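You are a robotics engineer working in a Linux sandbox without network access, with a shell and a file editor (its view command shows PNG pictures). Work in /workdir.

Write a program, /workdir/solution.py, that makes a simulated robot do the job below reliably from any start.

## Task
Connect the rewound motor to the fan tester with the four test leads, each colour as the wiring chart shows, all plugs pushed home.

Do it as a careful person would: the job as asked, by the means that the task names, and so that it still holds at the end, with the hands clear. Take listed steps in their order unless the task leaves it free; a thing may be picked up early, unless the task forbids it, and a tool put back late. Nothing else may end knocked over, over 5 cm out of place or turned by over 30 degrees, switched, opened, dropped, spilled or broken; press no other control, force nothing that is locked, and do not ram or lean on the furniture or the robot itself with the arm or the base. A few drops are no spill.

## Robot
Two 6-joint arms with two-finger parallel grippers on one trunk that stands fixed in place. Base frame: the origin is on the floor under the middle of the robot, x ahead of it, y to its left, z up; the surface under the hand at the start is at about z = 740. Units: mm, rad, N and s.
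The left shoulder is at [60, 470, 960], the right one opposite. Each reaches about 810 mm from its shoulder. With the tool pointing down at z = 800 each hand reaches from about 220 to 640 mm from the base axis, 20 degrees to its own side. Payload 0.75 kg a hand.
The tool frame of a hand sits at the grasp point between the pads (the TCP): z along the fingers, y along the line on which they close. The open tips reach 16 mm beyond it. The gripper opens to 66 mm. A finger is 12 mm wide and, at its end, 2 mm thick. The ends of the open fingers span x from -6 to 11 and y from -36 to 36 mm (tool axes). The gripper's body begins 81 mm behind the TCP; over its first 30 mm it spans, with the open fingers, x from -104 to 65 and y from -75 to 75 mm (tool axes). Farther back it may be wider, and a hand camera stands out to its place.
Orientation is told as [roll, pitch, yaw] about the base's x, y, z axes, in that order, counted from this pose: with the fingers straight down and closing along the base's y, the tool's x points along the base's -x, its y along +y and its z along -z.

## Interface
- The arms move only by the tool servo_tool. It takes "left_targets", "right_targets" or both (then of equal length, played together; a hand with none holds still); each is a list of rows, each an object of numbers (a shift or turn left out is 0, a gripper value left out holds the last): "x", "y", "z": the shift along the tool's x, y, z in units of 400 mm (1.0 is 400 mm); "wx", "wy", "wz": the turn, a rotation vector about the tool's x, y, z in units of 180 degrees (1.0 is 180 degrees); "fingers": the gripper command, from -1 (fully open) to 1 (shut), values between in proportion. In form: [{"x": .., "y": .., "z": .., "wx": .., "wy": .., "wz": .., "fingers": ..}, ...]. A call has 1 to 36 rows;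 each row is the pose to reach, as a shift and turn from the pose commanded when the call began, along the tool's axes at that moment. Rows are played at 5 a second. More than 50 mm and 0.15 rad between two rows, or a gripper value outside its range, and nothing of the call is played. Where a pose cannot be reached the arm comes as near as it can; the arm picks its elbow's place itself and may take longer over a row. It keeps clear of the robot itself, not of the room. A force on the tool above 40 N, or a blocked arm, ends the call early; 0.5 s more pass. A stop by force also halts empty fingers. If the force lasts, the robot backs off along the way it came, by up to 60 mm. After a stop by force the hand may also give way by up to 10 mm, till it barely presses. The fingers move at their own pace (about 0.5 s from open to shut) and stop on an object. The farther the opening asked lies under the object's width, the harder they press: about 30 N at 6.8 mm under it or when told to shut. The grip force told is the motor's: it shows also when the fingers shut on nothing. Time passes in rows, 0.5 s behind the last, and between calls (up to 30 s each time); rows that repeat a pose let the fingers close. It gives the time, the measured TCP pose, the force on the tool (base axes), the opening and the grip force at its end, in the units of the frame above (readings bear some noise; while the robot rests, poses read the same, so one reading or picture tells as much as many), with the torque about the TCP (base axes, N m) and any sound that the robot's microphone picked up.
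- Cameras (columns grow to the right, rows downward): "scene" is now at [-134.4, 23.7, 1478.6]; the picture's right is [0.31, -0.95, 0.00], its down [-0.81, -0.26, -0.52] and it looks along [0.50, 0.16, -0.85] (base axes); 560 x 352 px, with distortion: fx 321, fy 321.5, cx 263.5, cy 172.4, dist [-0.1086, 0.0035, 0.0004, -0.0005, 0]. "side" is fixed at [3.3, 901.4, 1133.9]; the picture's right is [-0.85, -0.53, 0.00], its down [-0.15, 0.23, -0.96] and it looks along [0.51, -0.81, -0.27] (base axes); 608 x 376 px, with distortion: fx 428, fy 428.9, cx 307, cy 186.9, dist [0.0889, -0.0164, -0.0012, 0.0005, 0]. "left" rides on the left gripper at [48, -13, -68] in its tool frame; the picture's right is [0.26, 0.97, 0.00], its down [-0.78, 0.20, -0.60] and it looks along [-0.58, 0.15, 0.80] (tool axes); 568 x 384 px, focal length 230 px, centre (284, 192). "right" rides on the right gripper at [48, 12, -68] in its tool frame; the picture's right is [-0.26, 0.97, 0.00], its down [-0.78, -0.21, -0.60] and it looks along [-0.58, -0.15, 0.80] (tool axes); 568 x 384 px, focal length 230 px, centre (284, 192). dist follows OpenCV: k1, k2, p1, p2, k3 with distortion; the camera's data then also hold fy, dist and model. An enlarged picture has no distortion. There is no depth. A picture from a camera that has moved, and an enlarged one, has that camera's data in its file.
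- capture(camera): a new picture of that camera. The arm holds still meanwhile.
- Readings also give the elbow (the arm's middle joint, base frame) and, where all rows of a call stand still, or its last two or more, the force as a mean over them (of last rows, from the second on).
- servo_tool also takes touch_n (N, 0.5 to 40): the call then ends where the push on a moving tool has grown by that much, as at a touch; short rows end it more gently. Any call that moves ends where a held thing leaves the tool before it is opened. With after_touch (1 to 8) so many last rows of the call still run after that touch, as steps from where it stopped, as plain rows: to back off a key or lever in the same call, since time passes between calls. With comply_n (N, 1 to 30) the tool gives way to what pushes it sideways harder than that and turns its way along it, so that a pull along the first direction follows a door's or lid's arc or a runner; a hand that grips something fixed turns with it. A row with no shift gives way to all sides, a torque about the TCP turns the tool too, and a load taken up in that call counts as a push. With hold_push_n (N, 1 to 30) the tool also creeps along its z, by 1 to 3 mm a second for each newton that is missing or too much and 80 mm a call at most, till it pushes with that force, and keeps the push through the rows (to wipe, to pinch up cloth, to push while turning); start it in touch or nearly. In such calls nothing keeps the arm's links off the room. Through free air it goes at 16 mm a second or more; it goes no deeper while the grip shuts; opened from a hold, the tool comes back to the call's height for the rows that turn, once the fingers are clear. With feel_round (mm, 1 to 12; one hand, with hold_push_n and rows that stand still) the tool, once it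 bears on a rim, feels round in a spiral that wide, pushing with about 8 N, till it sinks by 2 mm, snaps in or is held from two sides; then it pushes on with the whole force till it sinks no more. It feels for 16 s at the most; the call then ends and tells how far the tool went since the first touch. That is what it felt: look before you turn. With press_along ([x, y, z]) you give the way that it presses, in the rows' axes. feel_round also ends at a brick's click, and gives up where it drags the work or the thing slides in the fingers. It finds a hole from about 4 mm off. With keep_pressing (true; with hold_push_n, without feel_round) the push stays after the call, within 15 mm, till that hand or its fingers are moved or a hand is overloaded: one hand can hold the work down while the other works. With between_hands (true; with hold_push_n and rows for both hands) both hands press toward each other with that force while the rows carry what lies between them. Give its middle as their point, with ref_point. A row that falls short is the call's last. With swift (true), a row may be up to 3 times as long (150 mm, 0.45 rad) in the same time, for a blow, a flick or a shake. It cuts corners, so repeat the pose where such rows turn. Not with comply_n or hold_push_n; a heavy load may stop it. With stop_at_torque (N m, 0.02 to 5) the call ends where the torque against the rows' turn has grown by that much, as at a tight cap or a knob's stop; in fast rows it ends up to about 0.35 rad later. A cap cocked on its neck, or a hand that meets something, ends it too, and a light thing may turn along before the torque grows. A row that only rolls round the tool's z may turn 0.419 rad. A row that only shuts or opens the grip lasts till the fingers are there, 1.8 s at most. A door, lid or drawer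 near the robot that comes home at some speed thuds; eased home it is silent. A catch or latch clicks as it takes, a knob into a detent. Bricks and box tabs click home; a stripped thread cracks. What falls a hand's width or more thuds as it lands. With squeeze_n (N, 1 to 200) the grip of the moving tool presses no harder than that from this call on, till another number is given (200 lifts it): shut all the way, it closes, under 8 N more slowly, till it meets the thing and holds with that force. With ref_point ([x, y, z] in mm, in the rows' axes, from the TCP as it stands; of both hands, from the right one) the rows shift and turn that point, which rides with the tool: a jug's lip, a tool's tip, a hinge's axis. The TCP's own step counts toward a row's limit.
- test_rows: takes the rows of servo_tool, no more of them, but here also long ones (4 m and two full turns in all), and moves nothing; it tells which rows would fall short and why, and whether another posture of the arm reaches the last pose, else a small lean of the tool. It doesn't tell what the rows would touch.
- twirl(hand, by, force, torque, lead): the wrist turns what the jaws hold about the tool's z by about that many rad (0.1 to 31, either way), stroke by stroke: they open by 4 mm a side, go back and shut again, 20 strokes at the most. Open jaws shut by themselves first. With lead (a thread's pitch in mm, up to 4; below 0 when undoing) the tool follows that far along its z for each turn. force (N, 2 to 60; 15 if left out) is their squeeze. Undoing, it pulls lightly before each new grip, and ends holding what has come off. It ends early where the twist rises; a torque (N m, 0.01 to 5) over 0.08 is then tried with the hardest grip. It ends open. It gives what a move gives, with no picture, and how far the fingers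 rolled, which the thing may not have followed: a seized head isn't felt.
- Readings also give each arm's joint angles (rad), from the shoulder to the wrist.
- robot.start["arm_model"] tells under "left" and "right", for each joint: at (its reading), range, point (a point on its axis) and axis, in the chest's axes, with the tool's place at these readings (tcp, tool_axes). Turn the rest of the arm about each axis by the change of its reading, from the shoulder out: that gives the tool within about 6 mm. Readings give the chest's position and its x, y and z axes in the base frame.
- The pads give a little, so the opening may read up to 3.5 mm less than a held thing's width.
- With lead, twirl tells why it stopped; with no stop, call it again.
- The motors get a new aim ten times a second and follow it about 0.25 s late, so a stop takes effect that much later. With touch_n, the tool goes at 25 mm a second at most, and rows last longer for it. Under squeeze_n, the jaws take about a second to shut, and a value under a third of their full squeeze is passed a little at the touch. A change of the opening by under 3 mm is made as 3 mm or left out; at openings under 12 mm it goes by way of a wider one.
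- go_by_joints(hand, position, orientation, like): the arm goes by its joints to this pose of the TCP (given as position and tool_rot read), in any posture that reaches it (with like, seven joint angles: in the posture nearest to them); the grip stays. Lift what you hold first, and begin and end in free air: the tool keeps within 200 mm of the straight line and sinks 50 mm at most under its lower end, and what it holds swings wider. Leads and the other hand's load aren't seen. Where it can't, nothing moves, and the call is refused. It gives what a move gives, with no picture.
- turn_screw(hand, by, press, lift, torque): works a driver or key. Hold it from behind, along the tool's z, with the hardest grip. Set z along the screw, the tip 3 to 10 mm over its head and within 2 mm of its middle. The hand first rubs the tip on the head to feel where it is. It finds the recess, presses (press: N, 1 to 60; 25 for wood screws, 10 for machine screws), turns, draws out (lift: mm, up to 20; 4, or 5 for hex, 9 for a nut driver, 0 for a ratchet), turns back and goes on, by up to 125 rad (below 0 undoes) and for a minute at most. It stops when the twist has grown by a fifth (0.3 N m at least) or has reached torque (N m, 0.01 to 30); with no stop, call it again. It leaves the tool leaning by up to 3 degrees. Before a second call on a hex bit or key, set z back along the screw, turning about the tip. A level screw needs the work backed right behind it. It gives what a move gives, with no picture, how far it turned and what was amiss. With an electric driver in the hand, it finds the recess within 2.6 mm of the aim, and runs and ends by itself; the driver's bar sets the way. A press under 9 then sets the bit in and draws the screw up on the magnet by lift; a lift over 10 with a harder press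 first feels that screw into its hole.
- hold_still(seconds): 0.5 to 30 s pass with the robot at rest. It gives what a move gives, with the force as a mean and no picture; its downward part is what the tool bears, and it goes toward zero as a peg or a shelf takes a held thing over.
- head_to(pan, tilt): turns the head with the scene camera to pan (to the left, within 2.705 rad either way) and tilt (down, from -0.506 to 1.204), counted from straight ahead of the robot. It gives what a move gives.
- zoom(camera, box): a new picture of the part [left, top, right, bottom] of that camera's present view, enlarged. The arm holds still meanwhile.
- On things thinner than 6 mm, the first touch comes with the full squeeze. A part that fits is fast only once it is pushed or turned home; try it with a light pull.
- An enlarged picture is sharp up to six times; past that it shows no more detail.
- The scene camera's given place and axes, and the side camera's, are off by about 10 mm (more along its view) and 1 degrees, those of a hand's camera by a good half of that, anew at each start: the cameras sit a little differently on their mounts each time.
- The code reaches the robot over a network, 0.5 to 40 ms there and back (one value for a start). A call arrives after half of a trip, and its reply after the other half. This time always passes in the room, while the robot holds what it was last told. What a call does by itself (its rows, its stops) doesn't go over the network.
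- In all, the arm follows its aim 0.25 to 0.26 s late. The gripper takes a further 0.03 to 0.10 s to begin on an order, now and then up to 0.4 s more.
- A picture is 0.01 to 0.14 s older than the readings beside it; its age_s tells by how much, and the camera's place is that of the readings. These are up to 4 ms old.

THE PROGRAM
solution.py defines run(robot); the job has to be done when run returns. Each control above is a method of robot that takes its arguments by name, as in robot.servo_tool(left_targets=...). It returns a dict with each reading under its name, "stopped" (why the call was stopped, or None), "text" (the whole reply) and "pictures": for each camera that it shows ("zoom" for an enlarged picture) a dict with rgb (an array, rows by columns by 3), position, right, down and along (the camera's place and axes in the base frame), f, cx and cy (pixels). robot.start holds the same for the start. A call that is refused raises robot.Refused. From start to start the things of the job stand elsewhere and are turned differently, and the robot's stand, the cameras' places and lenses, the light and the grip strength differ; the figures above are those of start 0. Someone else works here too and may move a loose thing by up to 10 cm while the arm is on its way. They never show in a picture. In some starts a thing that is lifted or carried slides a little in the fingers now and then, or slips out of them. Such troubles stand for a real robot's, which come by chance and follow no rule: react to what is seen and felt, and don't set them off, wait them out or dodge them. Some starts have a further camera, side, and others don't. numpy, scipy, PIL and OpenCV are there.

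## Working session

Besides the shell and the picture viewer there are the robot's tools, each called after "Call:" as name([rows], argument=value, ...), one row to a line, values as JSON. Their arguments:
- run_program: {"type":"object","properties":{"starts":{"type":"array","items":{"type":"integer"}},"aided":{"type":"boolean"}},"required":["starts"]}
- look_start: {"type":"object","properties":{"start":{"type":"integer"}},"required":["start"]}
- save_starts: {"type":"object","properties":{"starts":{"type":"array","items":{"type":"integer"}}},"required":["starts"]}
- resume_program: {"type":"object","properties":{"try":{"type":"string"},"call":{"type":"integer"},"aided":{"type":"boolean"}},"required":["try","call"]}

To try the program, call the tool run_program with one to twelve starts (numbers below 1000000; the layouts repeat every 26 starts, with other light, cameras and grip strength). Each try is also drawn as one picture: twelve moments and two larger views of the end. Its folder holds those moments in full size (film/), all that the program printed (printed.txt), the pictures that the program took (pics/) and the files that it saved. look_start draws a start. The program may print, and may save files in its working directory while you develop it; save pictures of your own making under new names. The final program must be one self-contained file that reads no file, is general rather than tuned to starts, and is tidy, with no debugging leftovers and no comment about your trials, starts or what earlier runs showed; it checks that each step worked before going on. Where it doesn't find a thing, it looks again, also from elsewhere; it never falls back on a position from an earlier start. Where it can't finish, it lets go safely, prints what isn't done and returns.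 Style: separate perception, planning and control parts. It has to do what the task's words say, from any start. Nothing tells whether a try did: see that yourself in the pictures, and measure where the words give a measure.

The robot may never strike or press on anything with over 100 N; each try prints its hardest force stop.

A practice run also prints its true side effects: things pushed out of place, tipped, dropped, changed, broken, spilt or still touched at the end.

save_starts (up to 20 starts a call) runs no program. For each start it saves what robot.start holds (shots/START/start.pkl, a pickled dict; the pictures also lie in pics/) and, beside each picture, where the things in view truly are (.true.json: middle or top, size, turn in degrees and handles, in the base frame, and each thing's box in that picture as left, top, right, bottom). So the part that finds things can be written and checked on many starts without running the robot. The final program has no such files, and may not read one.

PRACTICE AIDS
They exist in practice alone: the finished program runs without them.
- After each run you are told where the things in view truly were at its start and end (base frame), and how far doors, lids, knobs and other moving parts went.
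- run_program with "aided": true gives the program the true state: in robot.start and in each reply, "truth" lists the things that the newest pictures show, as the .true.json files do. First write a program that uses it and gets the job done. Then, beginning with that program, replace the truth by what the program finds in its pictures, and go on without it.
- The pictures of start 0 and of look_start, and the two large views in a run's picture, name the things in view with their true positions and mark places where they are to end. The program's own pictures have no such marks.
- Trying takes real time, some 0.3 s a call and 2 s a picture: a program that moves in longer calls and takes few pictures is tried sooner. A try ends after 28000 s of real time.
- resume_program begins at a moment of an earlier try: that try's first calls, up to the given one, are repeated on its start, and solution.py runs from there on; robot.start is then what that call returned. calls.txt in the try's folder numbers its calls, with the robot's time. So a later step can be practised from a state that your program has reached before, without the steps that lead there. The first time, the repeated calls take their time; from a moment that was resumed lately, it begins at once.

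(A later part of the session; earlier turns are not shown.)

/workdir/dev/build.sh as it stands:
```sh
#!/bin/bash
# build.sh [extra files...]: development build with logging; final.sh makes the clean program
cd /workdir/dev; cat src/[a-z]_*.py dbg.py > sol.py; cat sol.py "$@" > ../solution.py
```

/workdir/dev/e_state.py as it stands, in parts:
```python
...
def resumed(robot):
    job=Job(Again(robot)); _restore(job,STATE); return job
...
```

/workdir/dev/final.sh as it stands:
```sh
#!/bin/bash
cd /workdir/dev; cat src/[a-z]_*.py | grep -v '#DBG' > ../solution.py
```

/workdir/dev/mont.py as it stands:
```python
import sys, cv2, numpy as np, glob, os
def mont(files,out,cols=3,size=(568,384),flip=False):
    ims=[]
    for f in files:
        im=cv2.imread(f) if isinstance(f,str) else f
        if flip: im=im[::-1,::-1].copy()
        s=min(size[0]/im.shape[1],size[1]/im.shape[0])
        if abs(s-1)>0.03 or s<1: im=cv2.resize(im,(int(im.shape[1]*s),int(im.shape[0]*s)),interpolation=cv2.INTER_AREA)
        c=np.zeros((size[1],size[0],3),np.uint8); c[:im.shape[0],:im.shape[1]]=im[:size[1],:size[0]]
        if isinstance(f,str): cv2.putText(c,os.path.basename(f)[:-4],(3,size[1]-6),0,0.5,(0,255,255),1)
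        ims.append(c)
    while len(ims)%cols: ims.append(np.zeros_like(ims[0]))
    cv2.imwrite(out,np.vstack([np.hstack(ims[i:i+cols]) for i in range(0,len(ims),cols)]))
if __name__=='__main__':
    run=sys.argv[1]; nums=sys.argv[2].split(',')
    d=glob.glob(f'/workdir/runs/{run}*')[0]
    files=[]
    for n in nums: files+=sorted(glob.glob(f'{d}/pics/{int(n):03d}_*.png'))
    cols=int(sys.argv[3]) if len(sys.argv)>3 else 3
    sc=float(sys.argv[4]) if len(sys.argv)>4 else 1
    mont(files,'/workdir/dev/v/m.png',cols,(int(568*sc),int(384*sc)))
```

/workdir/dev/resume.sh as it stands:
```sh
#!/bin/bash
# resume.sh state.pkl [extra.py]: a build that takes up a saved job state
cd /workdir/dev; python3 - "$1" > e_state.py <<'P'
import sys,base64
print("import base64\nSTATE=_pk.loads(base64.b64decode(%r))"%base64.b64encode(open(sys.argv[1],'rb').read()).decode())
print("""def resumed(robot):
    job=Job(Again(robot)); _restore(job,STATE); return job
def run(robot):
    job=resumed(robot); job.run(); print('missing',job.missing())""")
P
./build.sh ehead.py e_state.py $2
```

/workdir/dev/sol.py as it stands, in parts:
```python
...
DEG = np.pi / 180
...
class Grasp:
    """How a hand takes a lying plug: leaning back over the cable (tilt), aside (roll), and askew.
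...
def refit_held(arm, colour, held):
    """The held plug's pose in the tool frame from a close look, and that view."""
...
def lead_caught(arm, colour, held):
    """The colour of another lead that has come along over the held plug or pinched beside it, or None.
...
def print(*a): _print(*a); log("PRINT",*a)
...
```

View /workdir/dev/v/a.jpg

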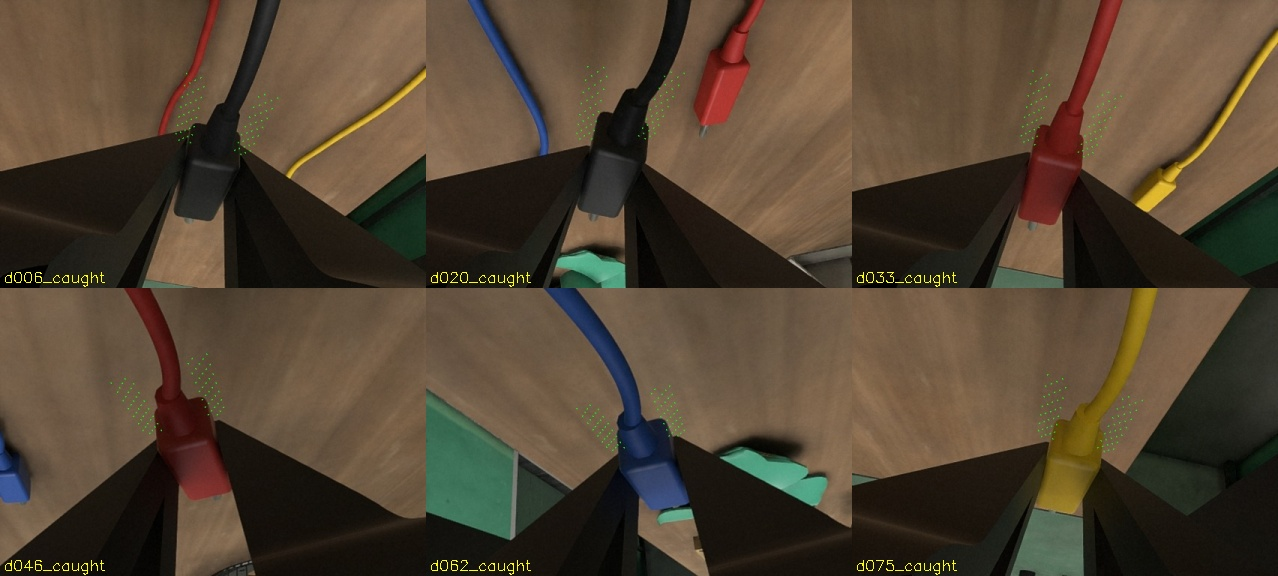

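```bash
cd /workdir/dev; sed -n 126,146p ../runs/063_start2614/calls.txt | tr '\n' ';'; cat > e22.py <<'P'
def run(robot):
    job=resumed(robot); arm=job.arms['left']
    held,_=refit_held(arm,'black',Grasp('left',20*DEG).held)
    print(arm.opening, lead_caught(arm,'black',held))
P
./resume.sh ../runs/063_start2614/state_111.pkl e22.py
```

```text
126 240.3 s servo_tool;127 241.9 s servo_tool;128 243.2 s servo_tool;129 244.0 s servo_tool;130 244.8 s servo_tool;131 245.6 s servo_tool;132 246.3 s servo_tool;133 247.1 s servo_tool;134 247.8 s servo_tool;135 247.9 s zoom;136 254.1 s servo_tool;137 255.4 s servo_tool;138 258.0 s servo_tool;139 258.0 s zoom;140 258.3 s zoom;141 264.5 s servo_tool;142 264.5 s zoom;143 267.5 s servo_tool;144 268.2 s servo_tool;145 268.3 s zoom;146 268.3 s zoom;
```

Call:
resume_program(try="063_start2614", call=138)

```text
start 2614: the program ran to its end; ended at 260 s after 7 calls; force stops 0; side effects: tl black lead a is still touched; tl red lead is still touched; picture: runs/066_start2614/film.png
truly, at the start (base frame, mm): yellow test lead middle [271.0, 167.0, 743.0]; yellow test plug middle [279.0, 438.0, 746.0], turned -27.0 degrees; yellow test plug middle [262.0, -105.0, 746.0], turned -34.0 degrees; black test lead middle [367.0, 40.0, 744.0]; black test plug middle [354.0, 296.0, 746.0], turned -30.0 degrees; black test plug middle [352.0, -211.0, 746.0], turned 175.0 degrees; red test lead middle [381.0, 137.0, 742.0]; red test plug middle [364.0, 408.0, 746.0], turned -119.0 degrees; red test plug middle [401.0, -131.0, 746.0], turned 46.0 degrees; blue test lead middle [364.0, 52.0, 744.0]; blue test plug middle [420.0, 306.0, 746.0], turned -83.0 degrees; blue test plug middle [316.0, -203.0, 746.0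], turned -75.0 degrees; fan tester middle [571.0, -14.0, 815.0], turned -82.0 degrees; cabin fan rotor middle [337.0, -374.0, 754.0], turned -50.0 degrees; rewound motor middle [576.0, 239.0, 805.0], turned -88.0 degrees
truly, at the end (base frame, mm): yellow test lead middle [271.0, 167.0, 743.0]; yellow test plug middle [279.0, 438.0, 746.0], turned -27.0 degrees; yellow test plug middle [262.0, -105.0, 746.0], turned -34.0 degrees; black test lead middle [365.0, 30.0, 763.0]; black test plug middle [333.0, 269.0, 832.0], turned 49.0 degrees; black test plug middle [350.0, -218.0, 746.0], turned 164.0 degrees; red test lead middle [378.0, 126.0, 771.0]; red test plug middle [355.0, 356.0, 760.0], turned -122.0 degrees; red test plug middle [401.0, -131.0, 746.0], turned 39.0 degrees; blue test lead middle [348.0, 58.0, 764.0]; blue test plug middle [490.0, 213.0, 788.0], turned -93.0 degrees; blue test plug middle [319.0, -189.0, 746.0], turned -3.0 degrees; knurled thumb screw middle [338.0, -522.0, 757.0], turned -90.0 degrees; knurled thumb screw middle [292.0, -522.0, 757.0], turned -90.0 degrees; rewound motor middle [576.0, 239.0, 805.0], turned -88.0 degrees; cabin fan rotor middle [337.0, -374.0, 754.0], turned -50.0 degrees
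12.2 red
```

```bash
cd /workdir; cat runs/066_start2614/log.txt
```

```text
held [-1.2  0.3  1.6][ 0.   0.4 -0.1] abs [-1.2  0.3  1.6][ 0.   0.4 -0.1] 0.85 57
cover 1 189 ()
cover 1 210 ((red 58.29))
cover 2 210 ((red 56.77))
PRINT 12.20 red
```

```bash
cd /workdir/dev; ./final.sh; awk 'length>120{print FILENAME": "FNR": "length}' ../solution.py; ./build.sh; cp -r src src_066; cd ..; python3 -c "import solution"
```

```text
(no output)
```

Call:
run_program(starts=[5202,5203,5206,5207,5209,5210,5212,5213,5214,5216,5218,5219])

```text
start 5202: the program ran to its end; ended at 847 s after 583 calls; force stops 0; side effects: none; picture: runs/067_start5202/film.png
truly, at the start (base frame, mm): yellow test lead middle [271.0, 112.0, 743.0]; yellow test plug middle [246.0, 382.0, 746.0], turned -20.0 degrees; yellow test plug middle [295.0, -159.0, 746.0], turned -27.0 degrees; black test lead middle [347.0, 186.0, 743.0]; black test plug middle [364.0, 446.0, 746.0], turned 34.0 degrees; black test plug middle [320.0, -70.0, 746.0], turned 19.0 degrees; red test lead middle [344.0, 94.0, 743.0]; red test plug middle [310.0, 361.0, 746.0], turned -29.0 degrees; red test plug middle [356.0, -173.0, 746.0], turned -23.0 degrees; blue test lead middle [450.0, 85.0, 743.0]; blue test plug middle [424.0, 344.0, 746.0], turned -145.0 degrees; blue test plug middle [478.0, -173.0, 746.0], turned -12.0 degrees; fan tester middle [577.0, -27.0, 815.0], turned -88.0 degrees; rewound motor middle [558.0, 225.0, 805.0], turned -91.0 degrees; cabin fan rotor middle [337.0, -374.0, 754.0], turned -50.0 degrees
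truly, at the end (base frame, mm): yellow test lead middle [350.0, 52.0, 761.0]; yellow test plug middle [471.0, 158.0, 788.0], turned -95.0 degrees; yellow test plug middle [499.0, -53.0, 788.0], turned -89.0 degrees; black test lead middle [358.0, 145.0, 760.0]; black test plug middle [473.0, 249.0, 788.0], turned -89.0 degrees; black test plug middle [496.0, 39.0, 788.0], turned 93.0 degrees; red test lead middle [388.0, 94.0, 760.0]; red test plug middle [474.0, 295.0, 788.0], turned -82.0 degrees; red test plug middle [501.0, -99.0, 788.0], turned -89.0 degrees; blue test lead middle [377.0, 91.0, 758.0]; blue test plug middle [471.0, 204.0, 788.0], turned -89.0 degrees; blue test plug middle [498.0, -7.0, 788.0], turned -88.0 degrees; knurled thumb screw middle [338.0, -522.0, 757.0], turned -90.0 degrees; knurled thumb screw middle [292.0, -522.0, 757.0], turned -90.0 degrees; cabin fan rotor middle [337.0, -374.0, 754.0], turned -50.0 degrees; cabin fan rear guard middle [520.0, -460.0, 762.0], turned -78.0 degrees
Setback: the black lead came along with the yellow plug.
Setback: the black lead came along with the yellow plug.
All eight plugs are home, as the wiring chart shows.

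start 5203: the program ran to its end; ended at 962 s after 610 calls; force stops 0; side effects: none; picture: runs/067_start5203/film.png
truly, at the start (base frame, mm): yellow test lead middle [371.0, 111.0, 743.0]; yellow test plug middle [388.0, 383.0, 746.0], turned -9.0 degrees; yellow test plug middle [345.0, -158.0, 746.0], turned -178.0 degrees; black test lead middle [468.0, 157.0, 743.0]; black test plug middle [428.0, 415.0, 746.0], turned 126.0 degrees; black test plug middle [509.0, -99.0, 746.0], turned -35.0 degrees; red test lead middle [382.0, 8.0, 743.0]; red test plug middle [356.0, 277.0, 746.0], turned -100.0 degrees; red test plug middle [415.0, -260.0, 746.0], turned -32.0 degrees; blue test lead middle [476.0, 91.0, 743.0]; blue test plug middle [503.0, 350.0, 746.0], turned -77.0 degrees; blue test plug middle [456.0, -167.0, 746.0], turned -121.0 degrees; rewound motor middle [596.0, 171.0, 805.0], turned -83.0 degrees; fan tester middle [624.0, -74.0, 815.0], turned -98.0 degrees; cabin fan rotor middle [387.0, -424.0, 754.0], turned -50.0 degrees
truly, at the end (base frame, mm): yellow test lead middle [410.0, 42.0, 759.0]; yellow test plug middle [519.0, 93.0, 788.0], turned -82.0 degrees; yellow test plug middle [542.0, -86.0, 788.0], turned -99.0 degrees; black test lead middle [406.0, 114.0, 759.0]; black test plug middle [507.0, 184.0, 787.0], turned -76.0 degrees; black test plug middle [555.0, 5.0, 788.0], turned -100.0 degrees; red test lead middle [410.0, 45.0, 758.0]; red test plug middle [501.0, 230.0, 788.0], turned -77.0 degrees; red test plug middle [537.0, -132.0, 788.0], turned -99.0 degrees; blue test lead middle [404.0, 53.0, 760.0]; blue test plug middle [513.0, 138.0, 788.0], turned -82.0 degrees; blue test plug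 middle [549.0, -41.0, 788.0], turned -99.0 degrees; knurled thumb screw middle [342.0, -572.0, 757.0], turned -90.0 degrees; knurled thumb screw middle [388.0, -572.0, 757.0], turned -90.0 degrees; cabin fan rotor middle [387.0, -424.0, 754.0], turned -50.0 degrees; cabin fan rear guard middle [570.0, -510.0, 762.0], turned -78.0 degrees
Setback: the black plug is not where it was seen.
Setback: the fingers did not get astride the red plug.
All eight plugs are home, as the wiring chart shows.

start 5206: the program ran to its end; ended at 904 s after 617 calls; force stops 0; side effects: none; picture: runs/067_start5206/film.png
truly, at the start (base frame, mm): yellow test lead middle [379.0, 145.0, 743.0]; yellow test plug middle [427.0, 413.0, 746.0], turned -36.0 degrees; yellow test plug middle [331.0, -123.0, 746.0], turned -43.0 degrees; black test lead middle [505.0, 158.0, 743.0]; black test plug middle [543.0, 415.0, 746.0], turned -107.0 degrees; black test plug middle [454.0, -94.0, 746.0], turned 178.0 degrees; red test lead middle [442.0, 22.0, 743.0]; red test plug middle [449.0, 294.0, 746.0], turned -127.0 degrees; red test plug middle [443.0, -249.0, 746.0], turned -38.0 degrees; blue test lead middle [495.0, 18.0, 743.0]; blue test plug middle [493.0, 274.0, 746.0], turned -133.0 degrees; blue test plug middle [503.0, -240.0, 746.0], turned -21.0 degrees; fan tester middle [580.0, -60.0, 815.0], turned -93.0 degrees; rewound motor middle [605.0, 182.0, 805.0], turned -97.0 degrees; cabin fan rotor middle [387.0, -424.0, 754.0], turned -50.0 degrees
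truly, at the end (base frame, mm): yellow test lead middle [375.0, 48.0, 759.0]; yellow test plug middle [512.0, 124.0, 788.0], turned -96.0 degrees; yellow test plug middle [499.0, -79.0, 788.0], turned -94.0 degrees; black test lead middle [406.0, 154.0, 759.0]; black test plug middle [523.0, 215.0, 788.0], turned -100.0 degrees; black test plug middle [504.0, 13.0, 788.0], turned 88.0 degrees; red test lead middle [418.0, 76.0, 757.0]; red test plug middle [529.0, 261.0, 788.0], turned -95.0 degrees; red test plug middle [499.0, -125.0, 788.0], turned -94.0 degrees; blue test lead middle [384.0, 71.0, 759.0]; blue test plug middle [516.0, 170.0, 788.0], turned 81.0 degrees; blue test plug middle [502.0, -33.0, 788.0], turned -94.0 degrees; knurled thumb screw middle [342.0, -572.0, 757.0], turned -90.0 degrees; knurled thumb screw middle [388.0, -572.0, 757.0], turned -90.0 degrees; cabin fan rotor middle [387.0, -424.0, 754.0], turned -50.0 degrees; cabin fan rear guard middle [570.0, -510.0, 762.0], turned -78.0 degrees
Setback: the fingers did not get astride the blue plug.
All eight plugs are home, as the wiring chart shows.

start 5207: the program ran to its end; ended at 864 s after 552 calls; force stops 0; side effects: none; picture: runs/067_start5207/film.png
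truly, at the start (base frame, mm): yellow test lead middle [254.0, 100.0, 743.0]; yellow test plug middle [294.0, 369.0, 746.0], turned -25.0 degrees; yellow test plug middle [208.0, -168.0, 746.0], turned 62.0 degrees; black test lead middle [261.0, 24.0, 743.0]; black test plug middle [226.0, 281.0, 746.0], turned -81.0 degrees; black test plug middle [289.0, -231.0, 746.0], turned -11.0 degrees; red test lead middle [341.0, 87.0, 744.0]; red test plug middle [377.0, 350.0, 746.0], turned -87.0 degrees; red test plug middle [352.0, -133.0, 749.0], turned -26.0 degrees; blue test lead middle [341.0, -48.0, 743.0]; blue test plug middle [349.0, 210.0, 746.0], turned 161.0 degrees; blue test plug middle [320.0, -303.0, 746.0], turned -11.0 degrees; fan tester middle [503.0, -128.0, 815.0], turned -103.0 degrees; rewound motor middle [507.0, 118.0, 805.0], turned -90.0 degrees
truly, at the end (base frame, mm): yellow test lead middle [290.0, -10.0, 761.0]; yellow test plug middle [421.0, 50.0, 788.0], turned -89.0 degrees; yellow test plug middle [422.0, -137.0, 788.0], turned -97.0 degrees; black test lead middle [301.0, 50.0, 762.0]; black test plug middle [422.0, 142.0, 788.0], turned -88.0 degrees; black test plug middle [439.0, -47.0, 788.0], turned 81.0 degrees; red test lead middle [311.0, 7.0, 757.0]; red test plug middle [422.0, 188.0, 788.0], turned -87.0 degrees; red test plug middle [413.0, -183.0, 788.0], turned 81.0 degrees; blue test lead middle [316.0, -20.0, 760.0]; blue test plug middle [421.0, 96.0, 788.0], turned -89.0 degrees; blue test plug middle [430.0, -93.0, 788.0], turned 80.0 degrees; knurled thumb screw middle [288.0, -622.0, 757.0], turned -90.0 degrees; cabin fan rotor middle [287.0, -474.0, 754.0], turned -50.0 degrees; knurled thumb screw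 middle [242.0, -622.0, 757.0], turned -90.0 degrees; cabin fan rear guard middle [470.0, -560.0, 762.0], turned -78.0 degrees
All eight plugs are home, as the wiring chart shows.

start 5209: the program ran to its end; ended at 909 s after 620 calls; force stops 0; side effects: none; picture: runs/067_start5209/film.png
truly, at the start (base frame, mm): yellow test lead middle [223.0, 33.0, 743.0]; yellow test plug middle [212.0, 304.0, 746.0], turned -23.0 degrees; yellow test plug middle [233.0, -239.0, 746.0], turned -30.0 degrees; black test lead middle [307.0, -45.0, 744.0]; black test plug middle [296.0, 210.0, 746.0], turned -101.0 degrees; black test plug middle [300.0, -297.0, 746.0], turned -35.0 degrees; red test lead middle [292.0, 16.0, 743.0]; red test plug middle [313.0, 285.0, 746.0], turned -110.0 degrees; red test plug middle [269.0, -248.0, 746.0], turned -71.0 degrees; blue test lead middle [419.0, -77.0, 743.0]; blue test plug middle [366.0, 178.0, 746.0], turned -139.0 degrees; blue test plug middle [476.0, -330.0, 746.0], turned -5.0 degrees; fan tester middle [528.0, -116.0, 815.0], turned -92.0 degrees; rewound motor middle [527.0, 141.0, 805.0], turned -89.0 degrees; wiring chart middle [725.0, -85.0, 928.0], turned -91.0 degrees; cabin fan rotor middle [287.0, -474.0, 754.0], turned -50.0 degrees
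truly, at the end (base frame, mm): yellow test lead middle [309.0, -24.0, 761.0]; yellow test plug middle [441.0, 71.0, 788.0], turned 95.0 degrees; yellow test plug middle [448.0, -135.0, 788.0], turned -94.0 degrees; black test lead middle [319.0, 61.0, 760.0]; black test plug middle [441.0, 163.0, 788.0], turned -87.0 degrees; black test plug middle [453.0, -44.0, 788.0], turned -94.0 degrees; red test lead middle [348.0, 15.0, 756.0]; red test plug middle [441.0, 209.0, 788.0], turned -87.0 degrees; red test plug middle [447.0, -181.0, 788.0], turned -94.0 degrees; blue test lead middle [320.0, 8.0, 759.0]; blue test plug middle [441.0, 117.0, 788.0], turned -88.0 degrees; blue test plug middle [450.0, -90.0, 788.0], turned 90.0 degrees; knurled thumb screw middle [288.0, -622.0, 757.0], turned -90.0 degrees; cabin fan rotor middle [287.0, -474.0, 754.0], turned -50.0 degrees; knurled thumb screw middle [242.0, -622.0, 757.0], turned -90.0 degrees; cabin fan rear guard middle [470.0, -560.0, 762.0], turned -78.0 degrees
Setback: the fingers did not get astride the blue plug.
All eight plugs are home, as the wiring chart shows.

start 5210: the program ran to its end; ended at 805 s after 545 calls; force stops 1, the hardest at 40 N; side effects: none; picture: runs/067_start5210/film.png
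truly, at the start (base frame, mm): yellow test lead middle [297.0, 197.0, 743.0]; yellow test plug middle [294.0, 469.0, 746.0], turned -25.0 degrees; yellow test plug middle [301.0, -75.0, 746.0], turned -32.0 degrees; black test lead middle [328.0, 57.0, 743.0]; black test plug middle [347.0, 317.0, 746.0], turned -100.0 degrees; black test plug middle [310.0, -202.0, 746.0], turned -32.0 degrees; red test lead middle [396.0, 124.0, 743.0]; red test plug middle [401.0, 397.0, 746.0], turned -121.0 degrees; red test plug middle [394.0, -147.0, 746.0], turned -24.0 degrees; blue test lead middle [481.0, 44.0, 743.0]; blue test plug middle [426.0, 298.0, 746.0], turned -139.0 degrees; blue test plug middle [539.0, -209.0, 746.0], turned -5.0 degrees; rewound motor middle [571.0, 236.0, 805.0], turned -79.0 degrees; fan tester middle [588.0, -11.0, 815.0], turned -86.0 degrees; cabin fan rotor middle [337.0, -374.0, 754.0], turned -50.0 degrees
truly, at the end (base frame, mm): yellow test lead middle [368.0, 53.0, 761.0]; yellow test plug middle [497.0, 154.0, 788.0], turned -79.0 degrees; yellow test plug middle [511.0, -39.0, 788.0], turned -90.0 degrees; black test lead middle [364.0, 132.0, 761.0]; black test plug middle [482.0, 245.0, 788.0], turned -77.0 degrees; black test plug middle [504.0, 52.0, 788.0], turned -92.0 degrees; red test lead middle [395.0, 89.0, 757.0]; red test plug middle [474.0, 290.0, 788.0], turned -77.0 degrees; red test plug middle [515.0, -86.0, 788.0], turned -87.0 degrees; blue test lead middle [373.0, 93.0, 759.0]; blue test plug middle [491.0, 199.0, 788.0], turned -79.0 degrees; blue test plug middle [507.0, 6.0, 788.0], turned -87.0 degrees; knurled thumb screw middle [338.0, -522.0, 757.0], turned -90.0 degrees; knurled thumb screw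 middle [292.0, -522.0, 757.0], turned -90.0 degrees; cabin fan rotor middle [337.0, -374.0, 754.0], turned -50.0 degrees; cabin fan rear guard middle [520.0, -460.0, 762.0], turned -78.0 degrees
All eight plugs are home, as the wiring chart shows.

start 5212: the program ran to its end; ended at 876 s after 597 calls; force stops 0; side effects: none; picture: runs/067_start5212/film.png
truly, at the start (base frame, mm): yellow test lead middle [291.0, 76.0, 743.0]; yellow test plug middle [282.0, 348.0, 746.0], turned -23.0 degrees; yellow test plug middle [301.0, -196.0, 746.0], turned -30.0 degrees; black test lead middle [352.0, 2.0, 743.0]; black test plug middle [349.0, 262.0, 746.0], turned -95.0 degrees; black test plug middle [356.0, -258.0, 746.0], turned -27.0 degrees; red test lead middle [388.0, 128.0, 743.0]; red test plug middle [380.0, 401.0, 746.0], turned -119.0 degrees; red test plug middle [399.0, -142.0, 746.0], turned -22.0 degrees; blue test lead middle [449.0, 18.0, 743.0]; blue test plug middle [431.0, 278.0, 746.0], turned -147.0 degrees; blue test plug middle [471.0, -241.0, 746.0], turned -13.0 degrees; fan tester middle [539.0, -79.0, 815.0], turned -88.0 degrees; rewound motor middle [559.0, 168.0, 805.0], turned -74.0 degrees; cabin fan rotor middle [337.0, -424.0, 754.0], turned -50.0 degrees
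truly, at the end (base frame, mm): yellow test lead middle [340.0, -5.0, 763.0]; yellow test plug middle [494.0, 82.0, 788.0], turned -74.0 degrees; yellow test plug middle [461.0, -105.0, 788.0], turned -90.0 degrees; black test lead middle [335.0, 75.0, 760.0]; black test plug middle [470.0, 171.0, 788.0], turned -74.0 degrees; black test plug middle [458.0, -13.0, 788.0], turned -89.0 degrees; red test lead middle [353.0, 24.0, 756.0]; red test plug middle [458.0, 215.0, 788.0], turned -74.0 degrees; red test plug middle [462.0, -151.0, 788.0], turned -89.0 degrees; blue test lead middle [343.0, 36.0, 759.0]; blue test plug middle [482.0, 126.0, 788.0], turned -75.0 degrees; blue test plug middle [460.0, -59.0, 788.0], turned -90.0 degrees; knurled thumb screw middle [292.0, -572.0, 757.0], turned -90.0 degrees; knurled thumb screw middle [338.0, -572.0, 757.0], turned -90.0 degrees; cabin fan rotor middle [337.0, -424.0, 754.0], turned -50.0 degrees; cabin fan rear guard middle [520.0, -510.0, 762.0], turned -78.0 degrees
All eight plugs are home, as the wiring chart shows.

start 5213: the program ran to its end; ended at 852 s after 575 calls; force stops 0; side effects: none; picture: runs/067_start5213/film.png
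truly, at the start (base frame, mm): yellow test lead middle [346.0, 61.0, 743.0]; yellow test plug middle [338.0, 332.0, 746.0], turned -24.0 degrees; yellow test plug middle [354.0, -211.0, 746.0], turned -31.0 degrees; black test lead middle [415.0, 13.0, 743.0]; black test plug middle [391.0, 268.0, 746.0], turned -51.0 degrees; black test plug middle [405.0, -239.0, 746.0], turned 48.0 degrees; red test lead middle [420.0, 101.0, 743.0]; red test plug middle [440.0, 371.0, 746.0], turned -106.0 degrees; red test plug middle [416.0, -165.0, 751.0], turned 146.0 degrees; blue test lead middle [495.0, 84.0, 743.0]; blue test plug middle [525.0, 343.0, 746.0], turned -158.0 degrees; blue test plug middle [469.0, -174.0, 746.0], turned -24.0 degrees; fan tester middle [586.0, -82.0, 815.0], turned -96.0 degrees; cabin fan rotor middle [387.0, -424.0, 754.0], turned -50.0 degrees; rewound motor middle [608.0, 168.0, 805.0], turned -93.0 degrees
truly, at the end (base frame, mm): yellow test lead middle [384.0, 36.0, 758.0]; yellow test plug middle [518.0, 105.0, 788.0], turned -92.0 degrees; yellow test plug middle [505.0, -97.0, 788.0], turned -98.0 degrees; black test lead middle [391.0, 87.0, 760.0]; black test plug middle [524.0, 196.0, 788.0], turned -92.0 degrees; black test plug middle [514.0, -6.0, 788.0], turned -96.0 degrees; red test lead middle [415.0, 58.0, 756.0]; red test plug middle [525.0, 242.0, 788.0], turned -92.0 degrees; red test plug middle [499.0, -143.0, 788.0], turned -98.0 degrees; blue test lead middle [390.0, 61.0, 759.0]; blue test plug middle [521.0, 151.0, 788.0], turned -93.0 degrees; blue test plug middle [510.0, -52.0, 788.0], turned -97.0 degrees; knurled thumb screw middle [342.0, -572.0, 757.0], turned -90.0 degrees; knurled thumb screw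 middle [388.0, -572.0, 757.0], turned -90.0 degrees; cabin fan rotor middle [387.0, -424.0, 754.0], turned -50.0 degrees; cabin fan rear guard middle [570.0, -510.0, 762.0], turned -78.0 degrees
All eight plugs are home, as the wiring chart shows.

start 5214: the program ran to its end; ended at 898 s after 579 calls; force stops 0; side effects: none; picture: runs/067_start5214/film.png
truly, at the start (base frame, mm): yellow test lead middle [271.0, 167.0, 743.0]; yellow test plug middle [279.0, 438.0, 746.0], turned -27.0 degrees; yellow test plug middle [262.0, -105.0, 746.0], turned -34.0 degrees; black test lead middle [367.0, 40.0, 744.0]; black test plug middle [354.0, 296.0, 746.0], turned -30.0 degrees; black test plug middle [352.0, -211.0, 746.0], turned 175.0 degrees; red test lead middle [381.0, 137.0, 742.0]; red test plug middle [364.0, 408.0, 746.0], turned -119.0 degrees; red test plug middle [401.0, -131.0, 746.0], turned 46.0 degrees; blue test lead middle [364.0, 52.0, 744.0]; blue test plug middle [420.0, 306.0, 746.0], turned -83.0 degrees; blue test plug middle [316.0, -203.0, 746.0], turned -75.0 degrees; rewound motor middle [576.0, 239.0, 805.0], turned -88.0 degrees; fan tester middle [571.0, -14.0, 815.0], turned -82.0 degrees; cabin fan rotor middle [337.0, -374.0, 754.0], turned -50.0 degrees
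truly, at the end (base frame, mm): yellow test lead middle [360.0, 54.0, 760.0]; yellow test plug middle [491.0, 167.0, 788.0], turned -86.0 degrees; yellow test plug middle [496.0, -48.0, 788.0], turned -85.0 degrees; black test lead middle [361.0, 140.0, 759.0]; black test plug middle [488.0, 259.0, 788.0], turned -86.0 degrees; black test plug middle [483.0, 43.0, 788.0], turned -83.0 degrees; red test lead middle [407.0, 100.0, 757.0]; red test plug middle [486.0, 305.0, 788.0], turned -80.0 degrees; red test plug middle [503.0, -94.0, 788.0], turned -84.0 degrees; blue test lead middle [366.0, 97.0, 759.0]; blue test plug middle [490.0, 213.0, 788.0], turned -85.0 degrees; blue test plug middle [490.0, -3.0, 788.0], turned -83.0 degrees; knurled thumb screw middle [338.0, -522.0, 757.0], turned -90.0 degrees; knurled thumb screw middle [292.0, -522.0, 757.0], turned -90.0 degrees; cabin fan rotor middle [337.0, -374.0, 754.0], turned -50.0 degrees; cabin fan rear guard middle [520.0, -460.0, 762.0], turned -78.0 degrees
Setback: the red lead came along with the black plug.
All eight plugs are home, as the wiring chart shows.

start 5216: the program ran to its end; ended at 1529 s after 892 calls; force stops 0; side effects: tl yellow lead a on the floor; tl yellow lead b on the floor; picture: runs/067_start5216/film.png
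truly, at the start (base frame, mm): yellow test lead middle [248.0, 92.0, 743.0]; yellow test plug middle [252.0, 364.0, 746.0], turned -26.0 degrees; yellow test plug middle [245.0, -180.0, 746.0], turned -33.0 degrees; black test lead middle [407.0, 56.0, 743.0]; black test plug middle [342.0, 308.0, 746.0], turned 0.0 degrees; black test plug middle [479.0, -192.0, 747.0], turned -72.0 degrees; red test lead middle [462.0, 4.0, 743.0]; red test plug middle [452.0, 277.0, 746.0], turned -122.0 degrees; red test plug middle [474.0, -267.0, 746.0], turned 27.0 degrees; blue test lead middle [357.0, 50.0, 743.0]; blue test plug middle [419.0, 303.0, 746.0], turned 174.0 degrees; blue test plug middle [322.0, -206.0, 746.0], turned -13.0 degrees; fan tester middle [590.0, -26.0, 815.0], turned -94.0 degrees; rewound motor middle [578.0, 211.0, 805.0], turned -92.0 degrees; cabin fan rotor middle [337.0, -374.0, 754.0], turned -50.0 degrees
truly, at the end (base frame, mm): yellow test lead middle [211.0, -44.0, 46.0]; yellow test plug middle [229.0, -285.0, 6.0], turned -160.0 degrees; black test lead middle [407.0, 152.0, 763.0]; black test plug middle [492.0, 237.0, 788.0], turned -89.0 degrees; black test plug middle [516.0, 48.0, 788.0], turned 87.0 degrees; red test lead middle [402.0, 87.0, 756.0]; red test plug middle [494.0, 283.0, 788.0], turned -89.0 degrees; red test plug middle [508.0, -90.0, 788.0], turned -95.0 degrees; blue test lead middle [375.0, 98.0, 760.0]; blue test plug middle [492.0, 191.0, 788.0], turned -90.0 degrees; blue test plug middle [513.0, 2.0, 788.0], turned 68.0 degrees; knurled thumb screw middle [338.0, -522.0, 757.0], turned -90.0 degrees; knurled thumb screw middle [292.0, -522.0, 757.0], turned -90.0 degrees; cabin fan rotor middle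 [337.0, -374.0, 754.0], turned -50.0 degrees; cabin fan rear guard middle [520.0, -460.0, 762.0], turned -78.0 degrees
Setback: the black lead came along with the yellow plug.
Setback: the black lead came along with the yellow plug.
Setback: no loose plug was found within reach.
Setback: no loose plug was found within reach.
Setback: no loose plug was found within reach.
Setback: no loose plug was found within reach.
Setback: no loose plug was found within reach.
Setback: no loose plug was found within reach.
Setback: no loose plug was found within reach.
Not done: the yellow lead is not plugged into the motor.
Not done: the yellow lead is not plugged into the tester.

start 5218: the program ran to its end; ended at 878 s after 606 calls; force stops 0; side effects: none; picture: runs/067_start5218/film.png
truly, at the start (base frame, mm): yellow test lead middle [358.0, 157.0, 743.0]; yellow test plug middle [414.0, 420.0, 746.0], turned -66.0 degrees; yellow test plug middle [307.0, -102.0, 746.0], turned -159.0 degrees; black test lead middle [354.0, 8.0, 743.0]; black test plug middle [411.0, 256.0, 746.0], turned -114.0 degrees; black test plug middle [328.0, -245.0, 746.0], turned -71.0 degrees; red test lead middle [404.0, 12.0, 743.0]; red test plug middle [438.0, 283.0, 746.0], turned -131.0 degrees; red test plug middle [374.0, -257.0, 746.0], turned -23.0 degrees; blue test lead middle [478.0, 15.0, 743.0]; blue test plug middle [482.0, 276.0, 746.0], turned -152.0 degrees; blue test plug middle [477.0, -244.0, 746.0], turned -18.0 degrees; rewound motor middle [597.0, 190.0, 805.0], turned -80.0 degrees; fan tester middle [582.0, -71.0, 815.0], turned -87.0 degrees
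truly, at the end (base frame, mm): yellow test lead middle [384.0, 25.0, 763.0]; yellow test plug middle [523.0, 108.0, 788.0], turned -80.0 degrees; yellow test plug middle [504.0, -100.0, 789.0], turned -81.0 degrees; black test lead middle [379.0, 67.0, 760.0]; black test plug middle [508.0, 199.0, 788.0], turned -79.0 degrees; black test plug middle [499.0, -8.0, 788.0], turned -87.0 degrees; red test lead middle [409.0, 41.0, 756.0]; red test plug middle [501.0, 244.0, 788.0], turned -78.0 degrees; red test plug middle [507.0, -146.0, 788.0], turned -88.0 degrees; blue test lead middle [385.0, 35.0, 758.0]; blue test plug middle [516.0, 154.0, 788.0], turned -79.0 degrees; blue test plug middle [502.0, -54.0, 788.0], turned -87.0 degrees; knurled thumb screw middle [342.0, -572.0, 757.0], turned -90.0 degrees; knurled thumb screw middle [388.0, -572.0, 757.0], turned -90.0 degrees; cabin fan rotor middle [387.0, -424.0, 754.0], turned -50.0 degrees; cabin fan rear guard middle [570.0, -510.0, 762.0], turned -78.0 degrees
All eight plugs are home, as the wiring chart shows.

start 5219: the program ran to its end; ended at 934 s after 636 calls; force stops 0; side effects: none; picture: runs/067_start5219/film.png
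truly, at the start (base frame, mm): yellow test lead middle [357.0, 241.0, 743.0]; yellow test plug middle [389.0, 510.0, 746.0], turned -34.0 degrees; yellow test plug middle [319.0, -26.0, 746.0], turned -26.0 degrees; black test lead middle [362.0, 97.0, 743.0]; black test plug middle [386.0, 355.0, 746.0], turned -86.0 degrees; black test plug middle [349.0, -161.0, 746.0], turned -6.0 degrees; red test lead middle [417.0, 203.0, 743.0]; red test plug middle [429.0, 476.0, 746.0], turned -123.0 degrees; red test plug middle [408.0, -67.0, 746.0], turned -26.0 degrees; blue test lead middle [462.0, 105.0, 743.0]; blue test plug middle [467.0, 365.0, 746.0], turned -152.0 degrees; blue test plug middle [461.0, -155.0, 746.0], turned -18.0 degrees; cabin fan rotor middle [387.0, -324.0, 754.0], turned -50.0 degrees; fan tester middle [622.0, 26.0, 815.0], turned -84.0 degrees
truly, at the end (base frame, mm): yellow test lead middle [426.0, 122.0, 762.0]; yellow test plug middle [553.0, 182.0, 788.0], turned -74.0 degrees; yellow test plug middle [545.0, -4.0, 788.0], turned 96.0 degrees; black test lead middle [448.0, 106.0, 767.0]; black test plug middle [528.0, 270.0, 788.0], turned -72.0 degrees; black test plug middle [536.0, 86.0, 788.0], turned 97.0 degrees; red test lead middle [428.0, 119.0, 757.0]; red test plug middle [515.0, 314.0, 788.0], turned -71.0 degrees; red test plug middle [550.0, -51.0, 788.0], turned -85.0 degrees; blue test lead middle [417.0, 109.0, 757.0]; blue test plug middle [540.0, 226.0, 788.0], turned 101.0 degrees; blue test plug middle [541.0, 41.0, 788.0], turned 97.0 degrees; knurled thumb screw middle [342.0, -472.0, 757.0], turned -90.0 degrees; knurled thumb screw middle [388.0, -472.0, 757.0], turned -90.0 degrees; cabin fan rotor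 middle [387.0, -324.0, 754.0], turned -50.0 degrees; cabin fan rear guard middle [570.0, -410.0, 762.0], turned -78.0 degrees
All eight plugs are home, as the wiring chart shows.
```

```bash
cd /workdir/dev; python3 summ.py 067_start5216 067_start5202 | grep -v "^  bl\|^  red" | cut -c1-200; grep "^cover 2" ../runs/067*/log.txt; python3 - <<'P'
from mont import mont
import glob
fs=sorted(glob.glob('/workdir/runs/067_start5216/d*_caught.jpg'))[-2:]+sorted(glob.glob('/workdir/runs/067_start5202/d*_caught.jpg'))[-4:]
mont(fs,'v/a.jpg',3,(426,288))
P
```

```text
== 067_start5202
  yel/m l t20 r15 s15 @395 a(0 -1 1) sw13 w12 <<Setback: the black lead came along with the yellow plug.>>
  yel/t r t25 r0 s0 @434 a(-2 0 1) sw13 w12 i0/12 z0 p5 e3(0.2 0.4)>(7.8 -0.4 -0.2) SNAP F4 n7 d6
  yel/m l t25 r15 s15 @489 a(-0 1 1) sw13 w12 <<Setback: the black lead came along with the yellow plug.>>
  yel/m l t20 r15 s15 @528 a(-2 -1 1) sw13 w12 i0/12 z0 p-0 e3(0.0 -0.3)>(8.2 0.2 -0.5) SNAP F3 n6 d6 <<All eight plugs are home, as the wiring chart shows.>>
== 067_start5216
  yel/m l t20 r15 s15 @431 a(-1 -2 1) sw12 w12 <<Setback: the black lead came along with the yellow plug.>>
  yel/m l t15 r20 s15 @469 a(-1 -3 0) sw16 w12 [heard: thud, thud call 499] <<Setback: the black lead came along with the yellow plug.>> <<Setback: no loose plug was found within reach.>> <<Setback: n
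../runs/067_start5202/log.txt:cover 2 210 ((black 84.27))
../runs/067_start5202/log.txt:cover 2 210 ((black 63.38))
../runs/067_start5206/log.txt:cover 2 210 ((black 5.85))
../runs/067_start5209/log.txt:cover 2 210 ()
../runs/067_start5209/log.txt:cover 2 210 ()
../runs/067_start5209/log.txt:cover 2 210 ((black 10.20))
../runs/067_start5212/log.txt:cover 2 210 ()
../runs/067_start5214/log.txt:cover 2 210 ((red 59.23))
../runs/067_start5214/log.txt:cover 2 210 ()
../runs/067_start5216/log.txt:cover 2 210 ()
../runs/067_start5216/log.txt:cover 2 210 ((black 66.51))
../runs/067_start5216/log.txt:cover 2 210 ((black 16.79))
../runs/067_start5218/log.txt:cover 2 210 ()
../runs/067_start5219/log.txt:cover 2 210 ()
```

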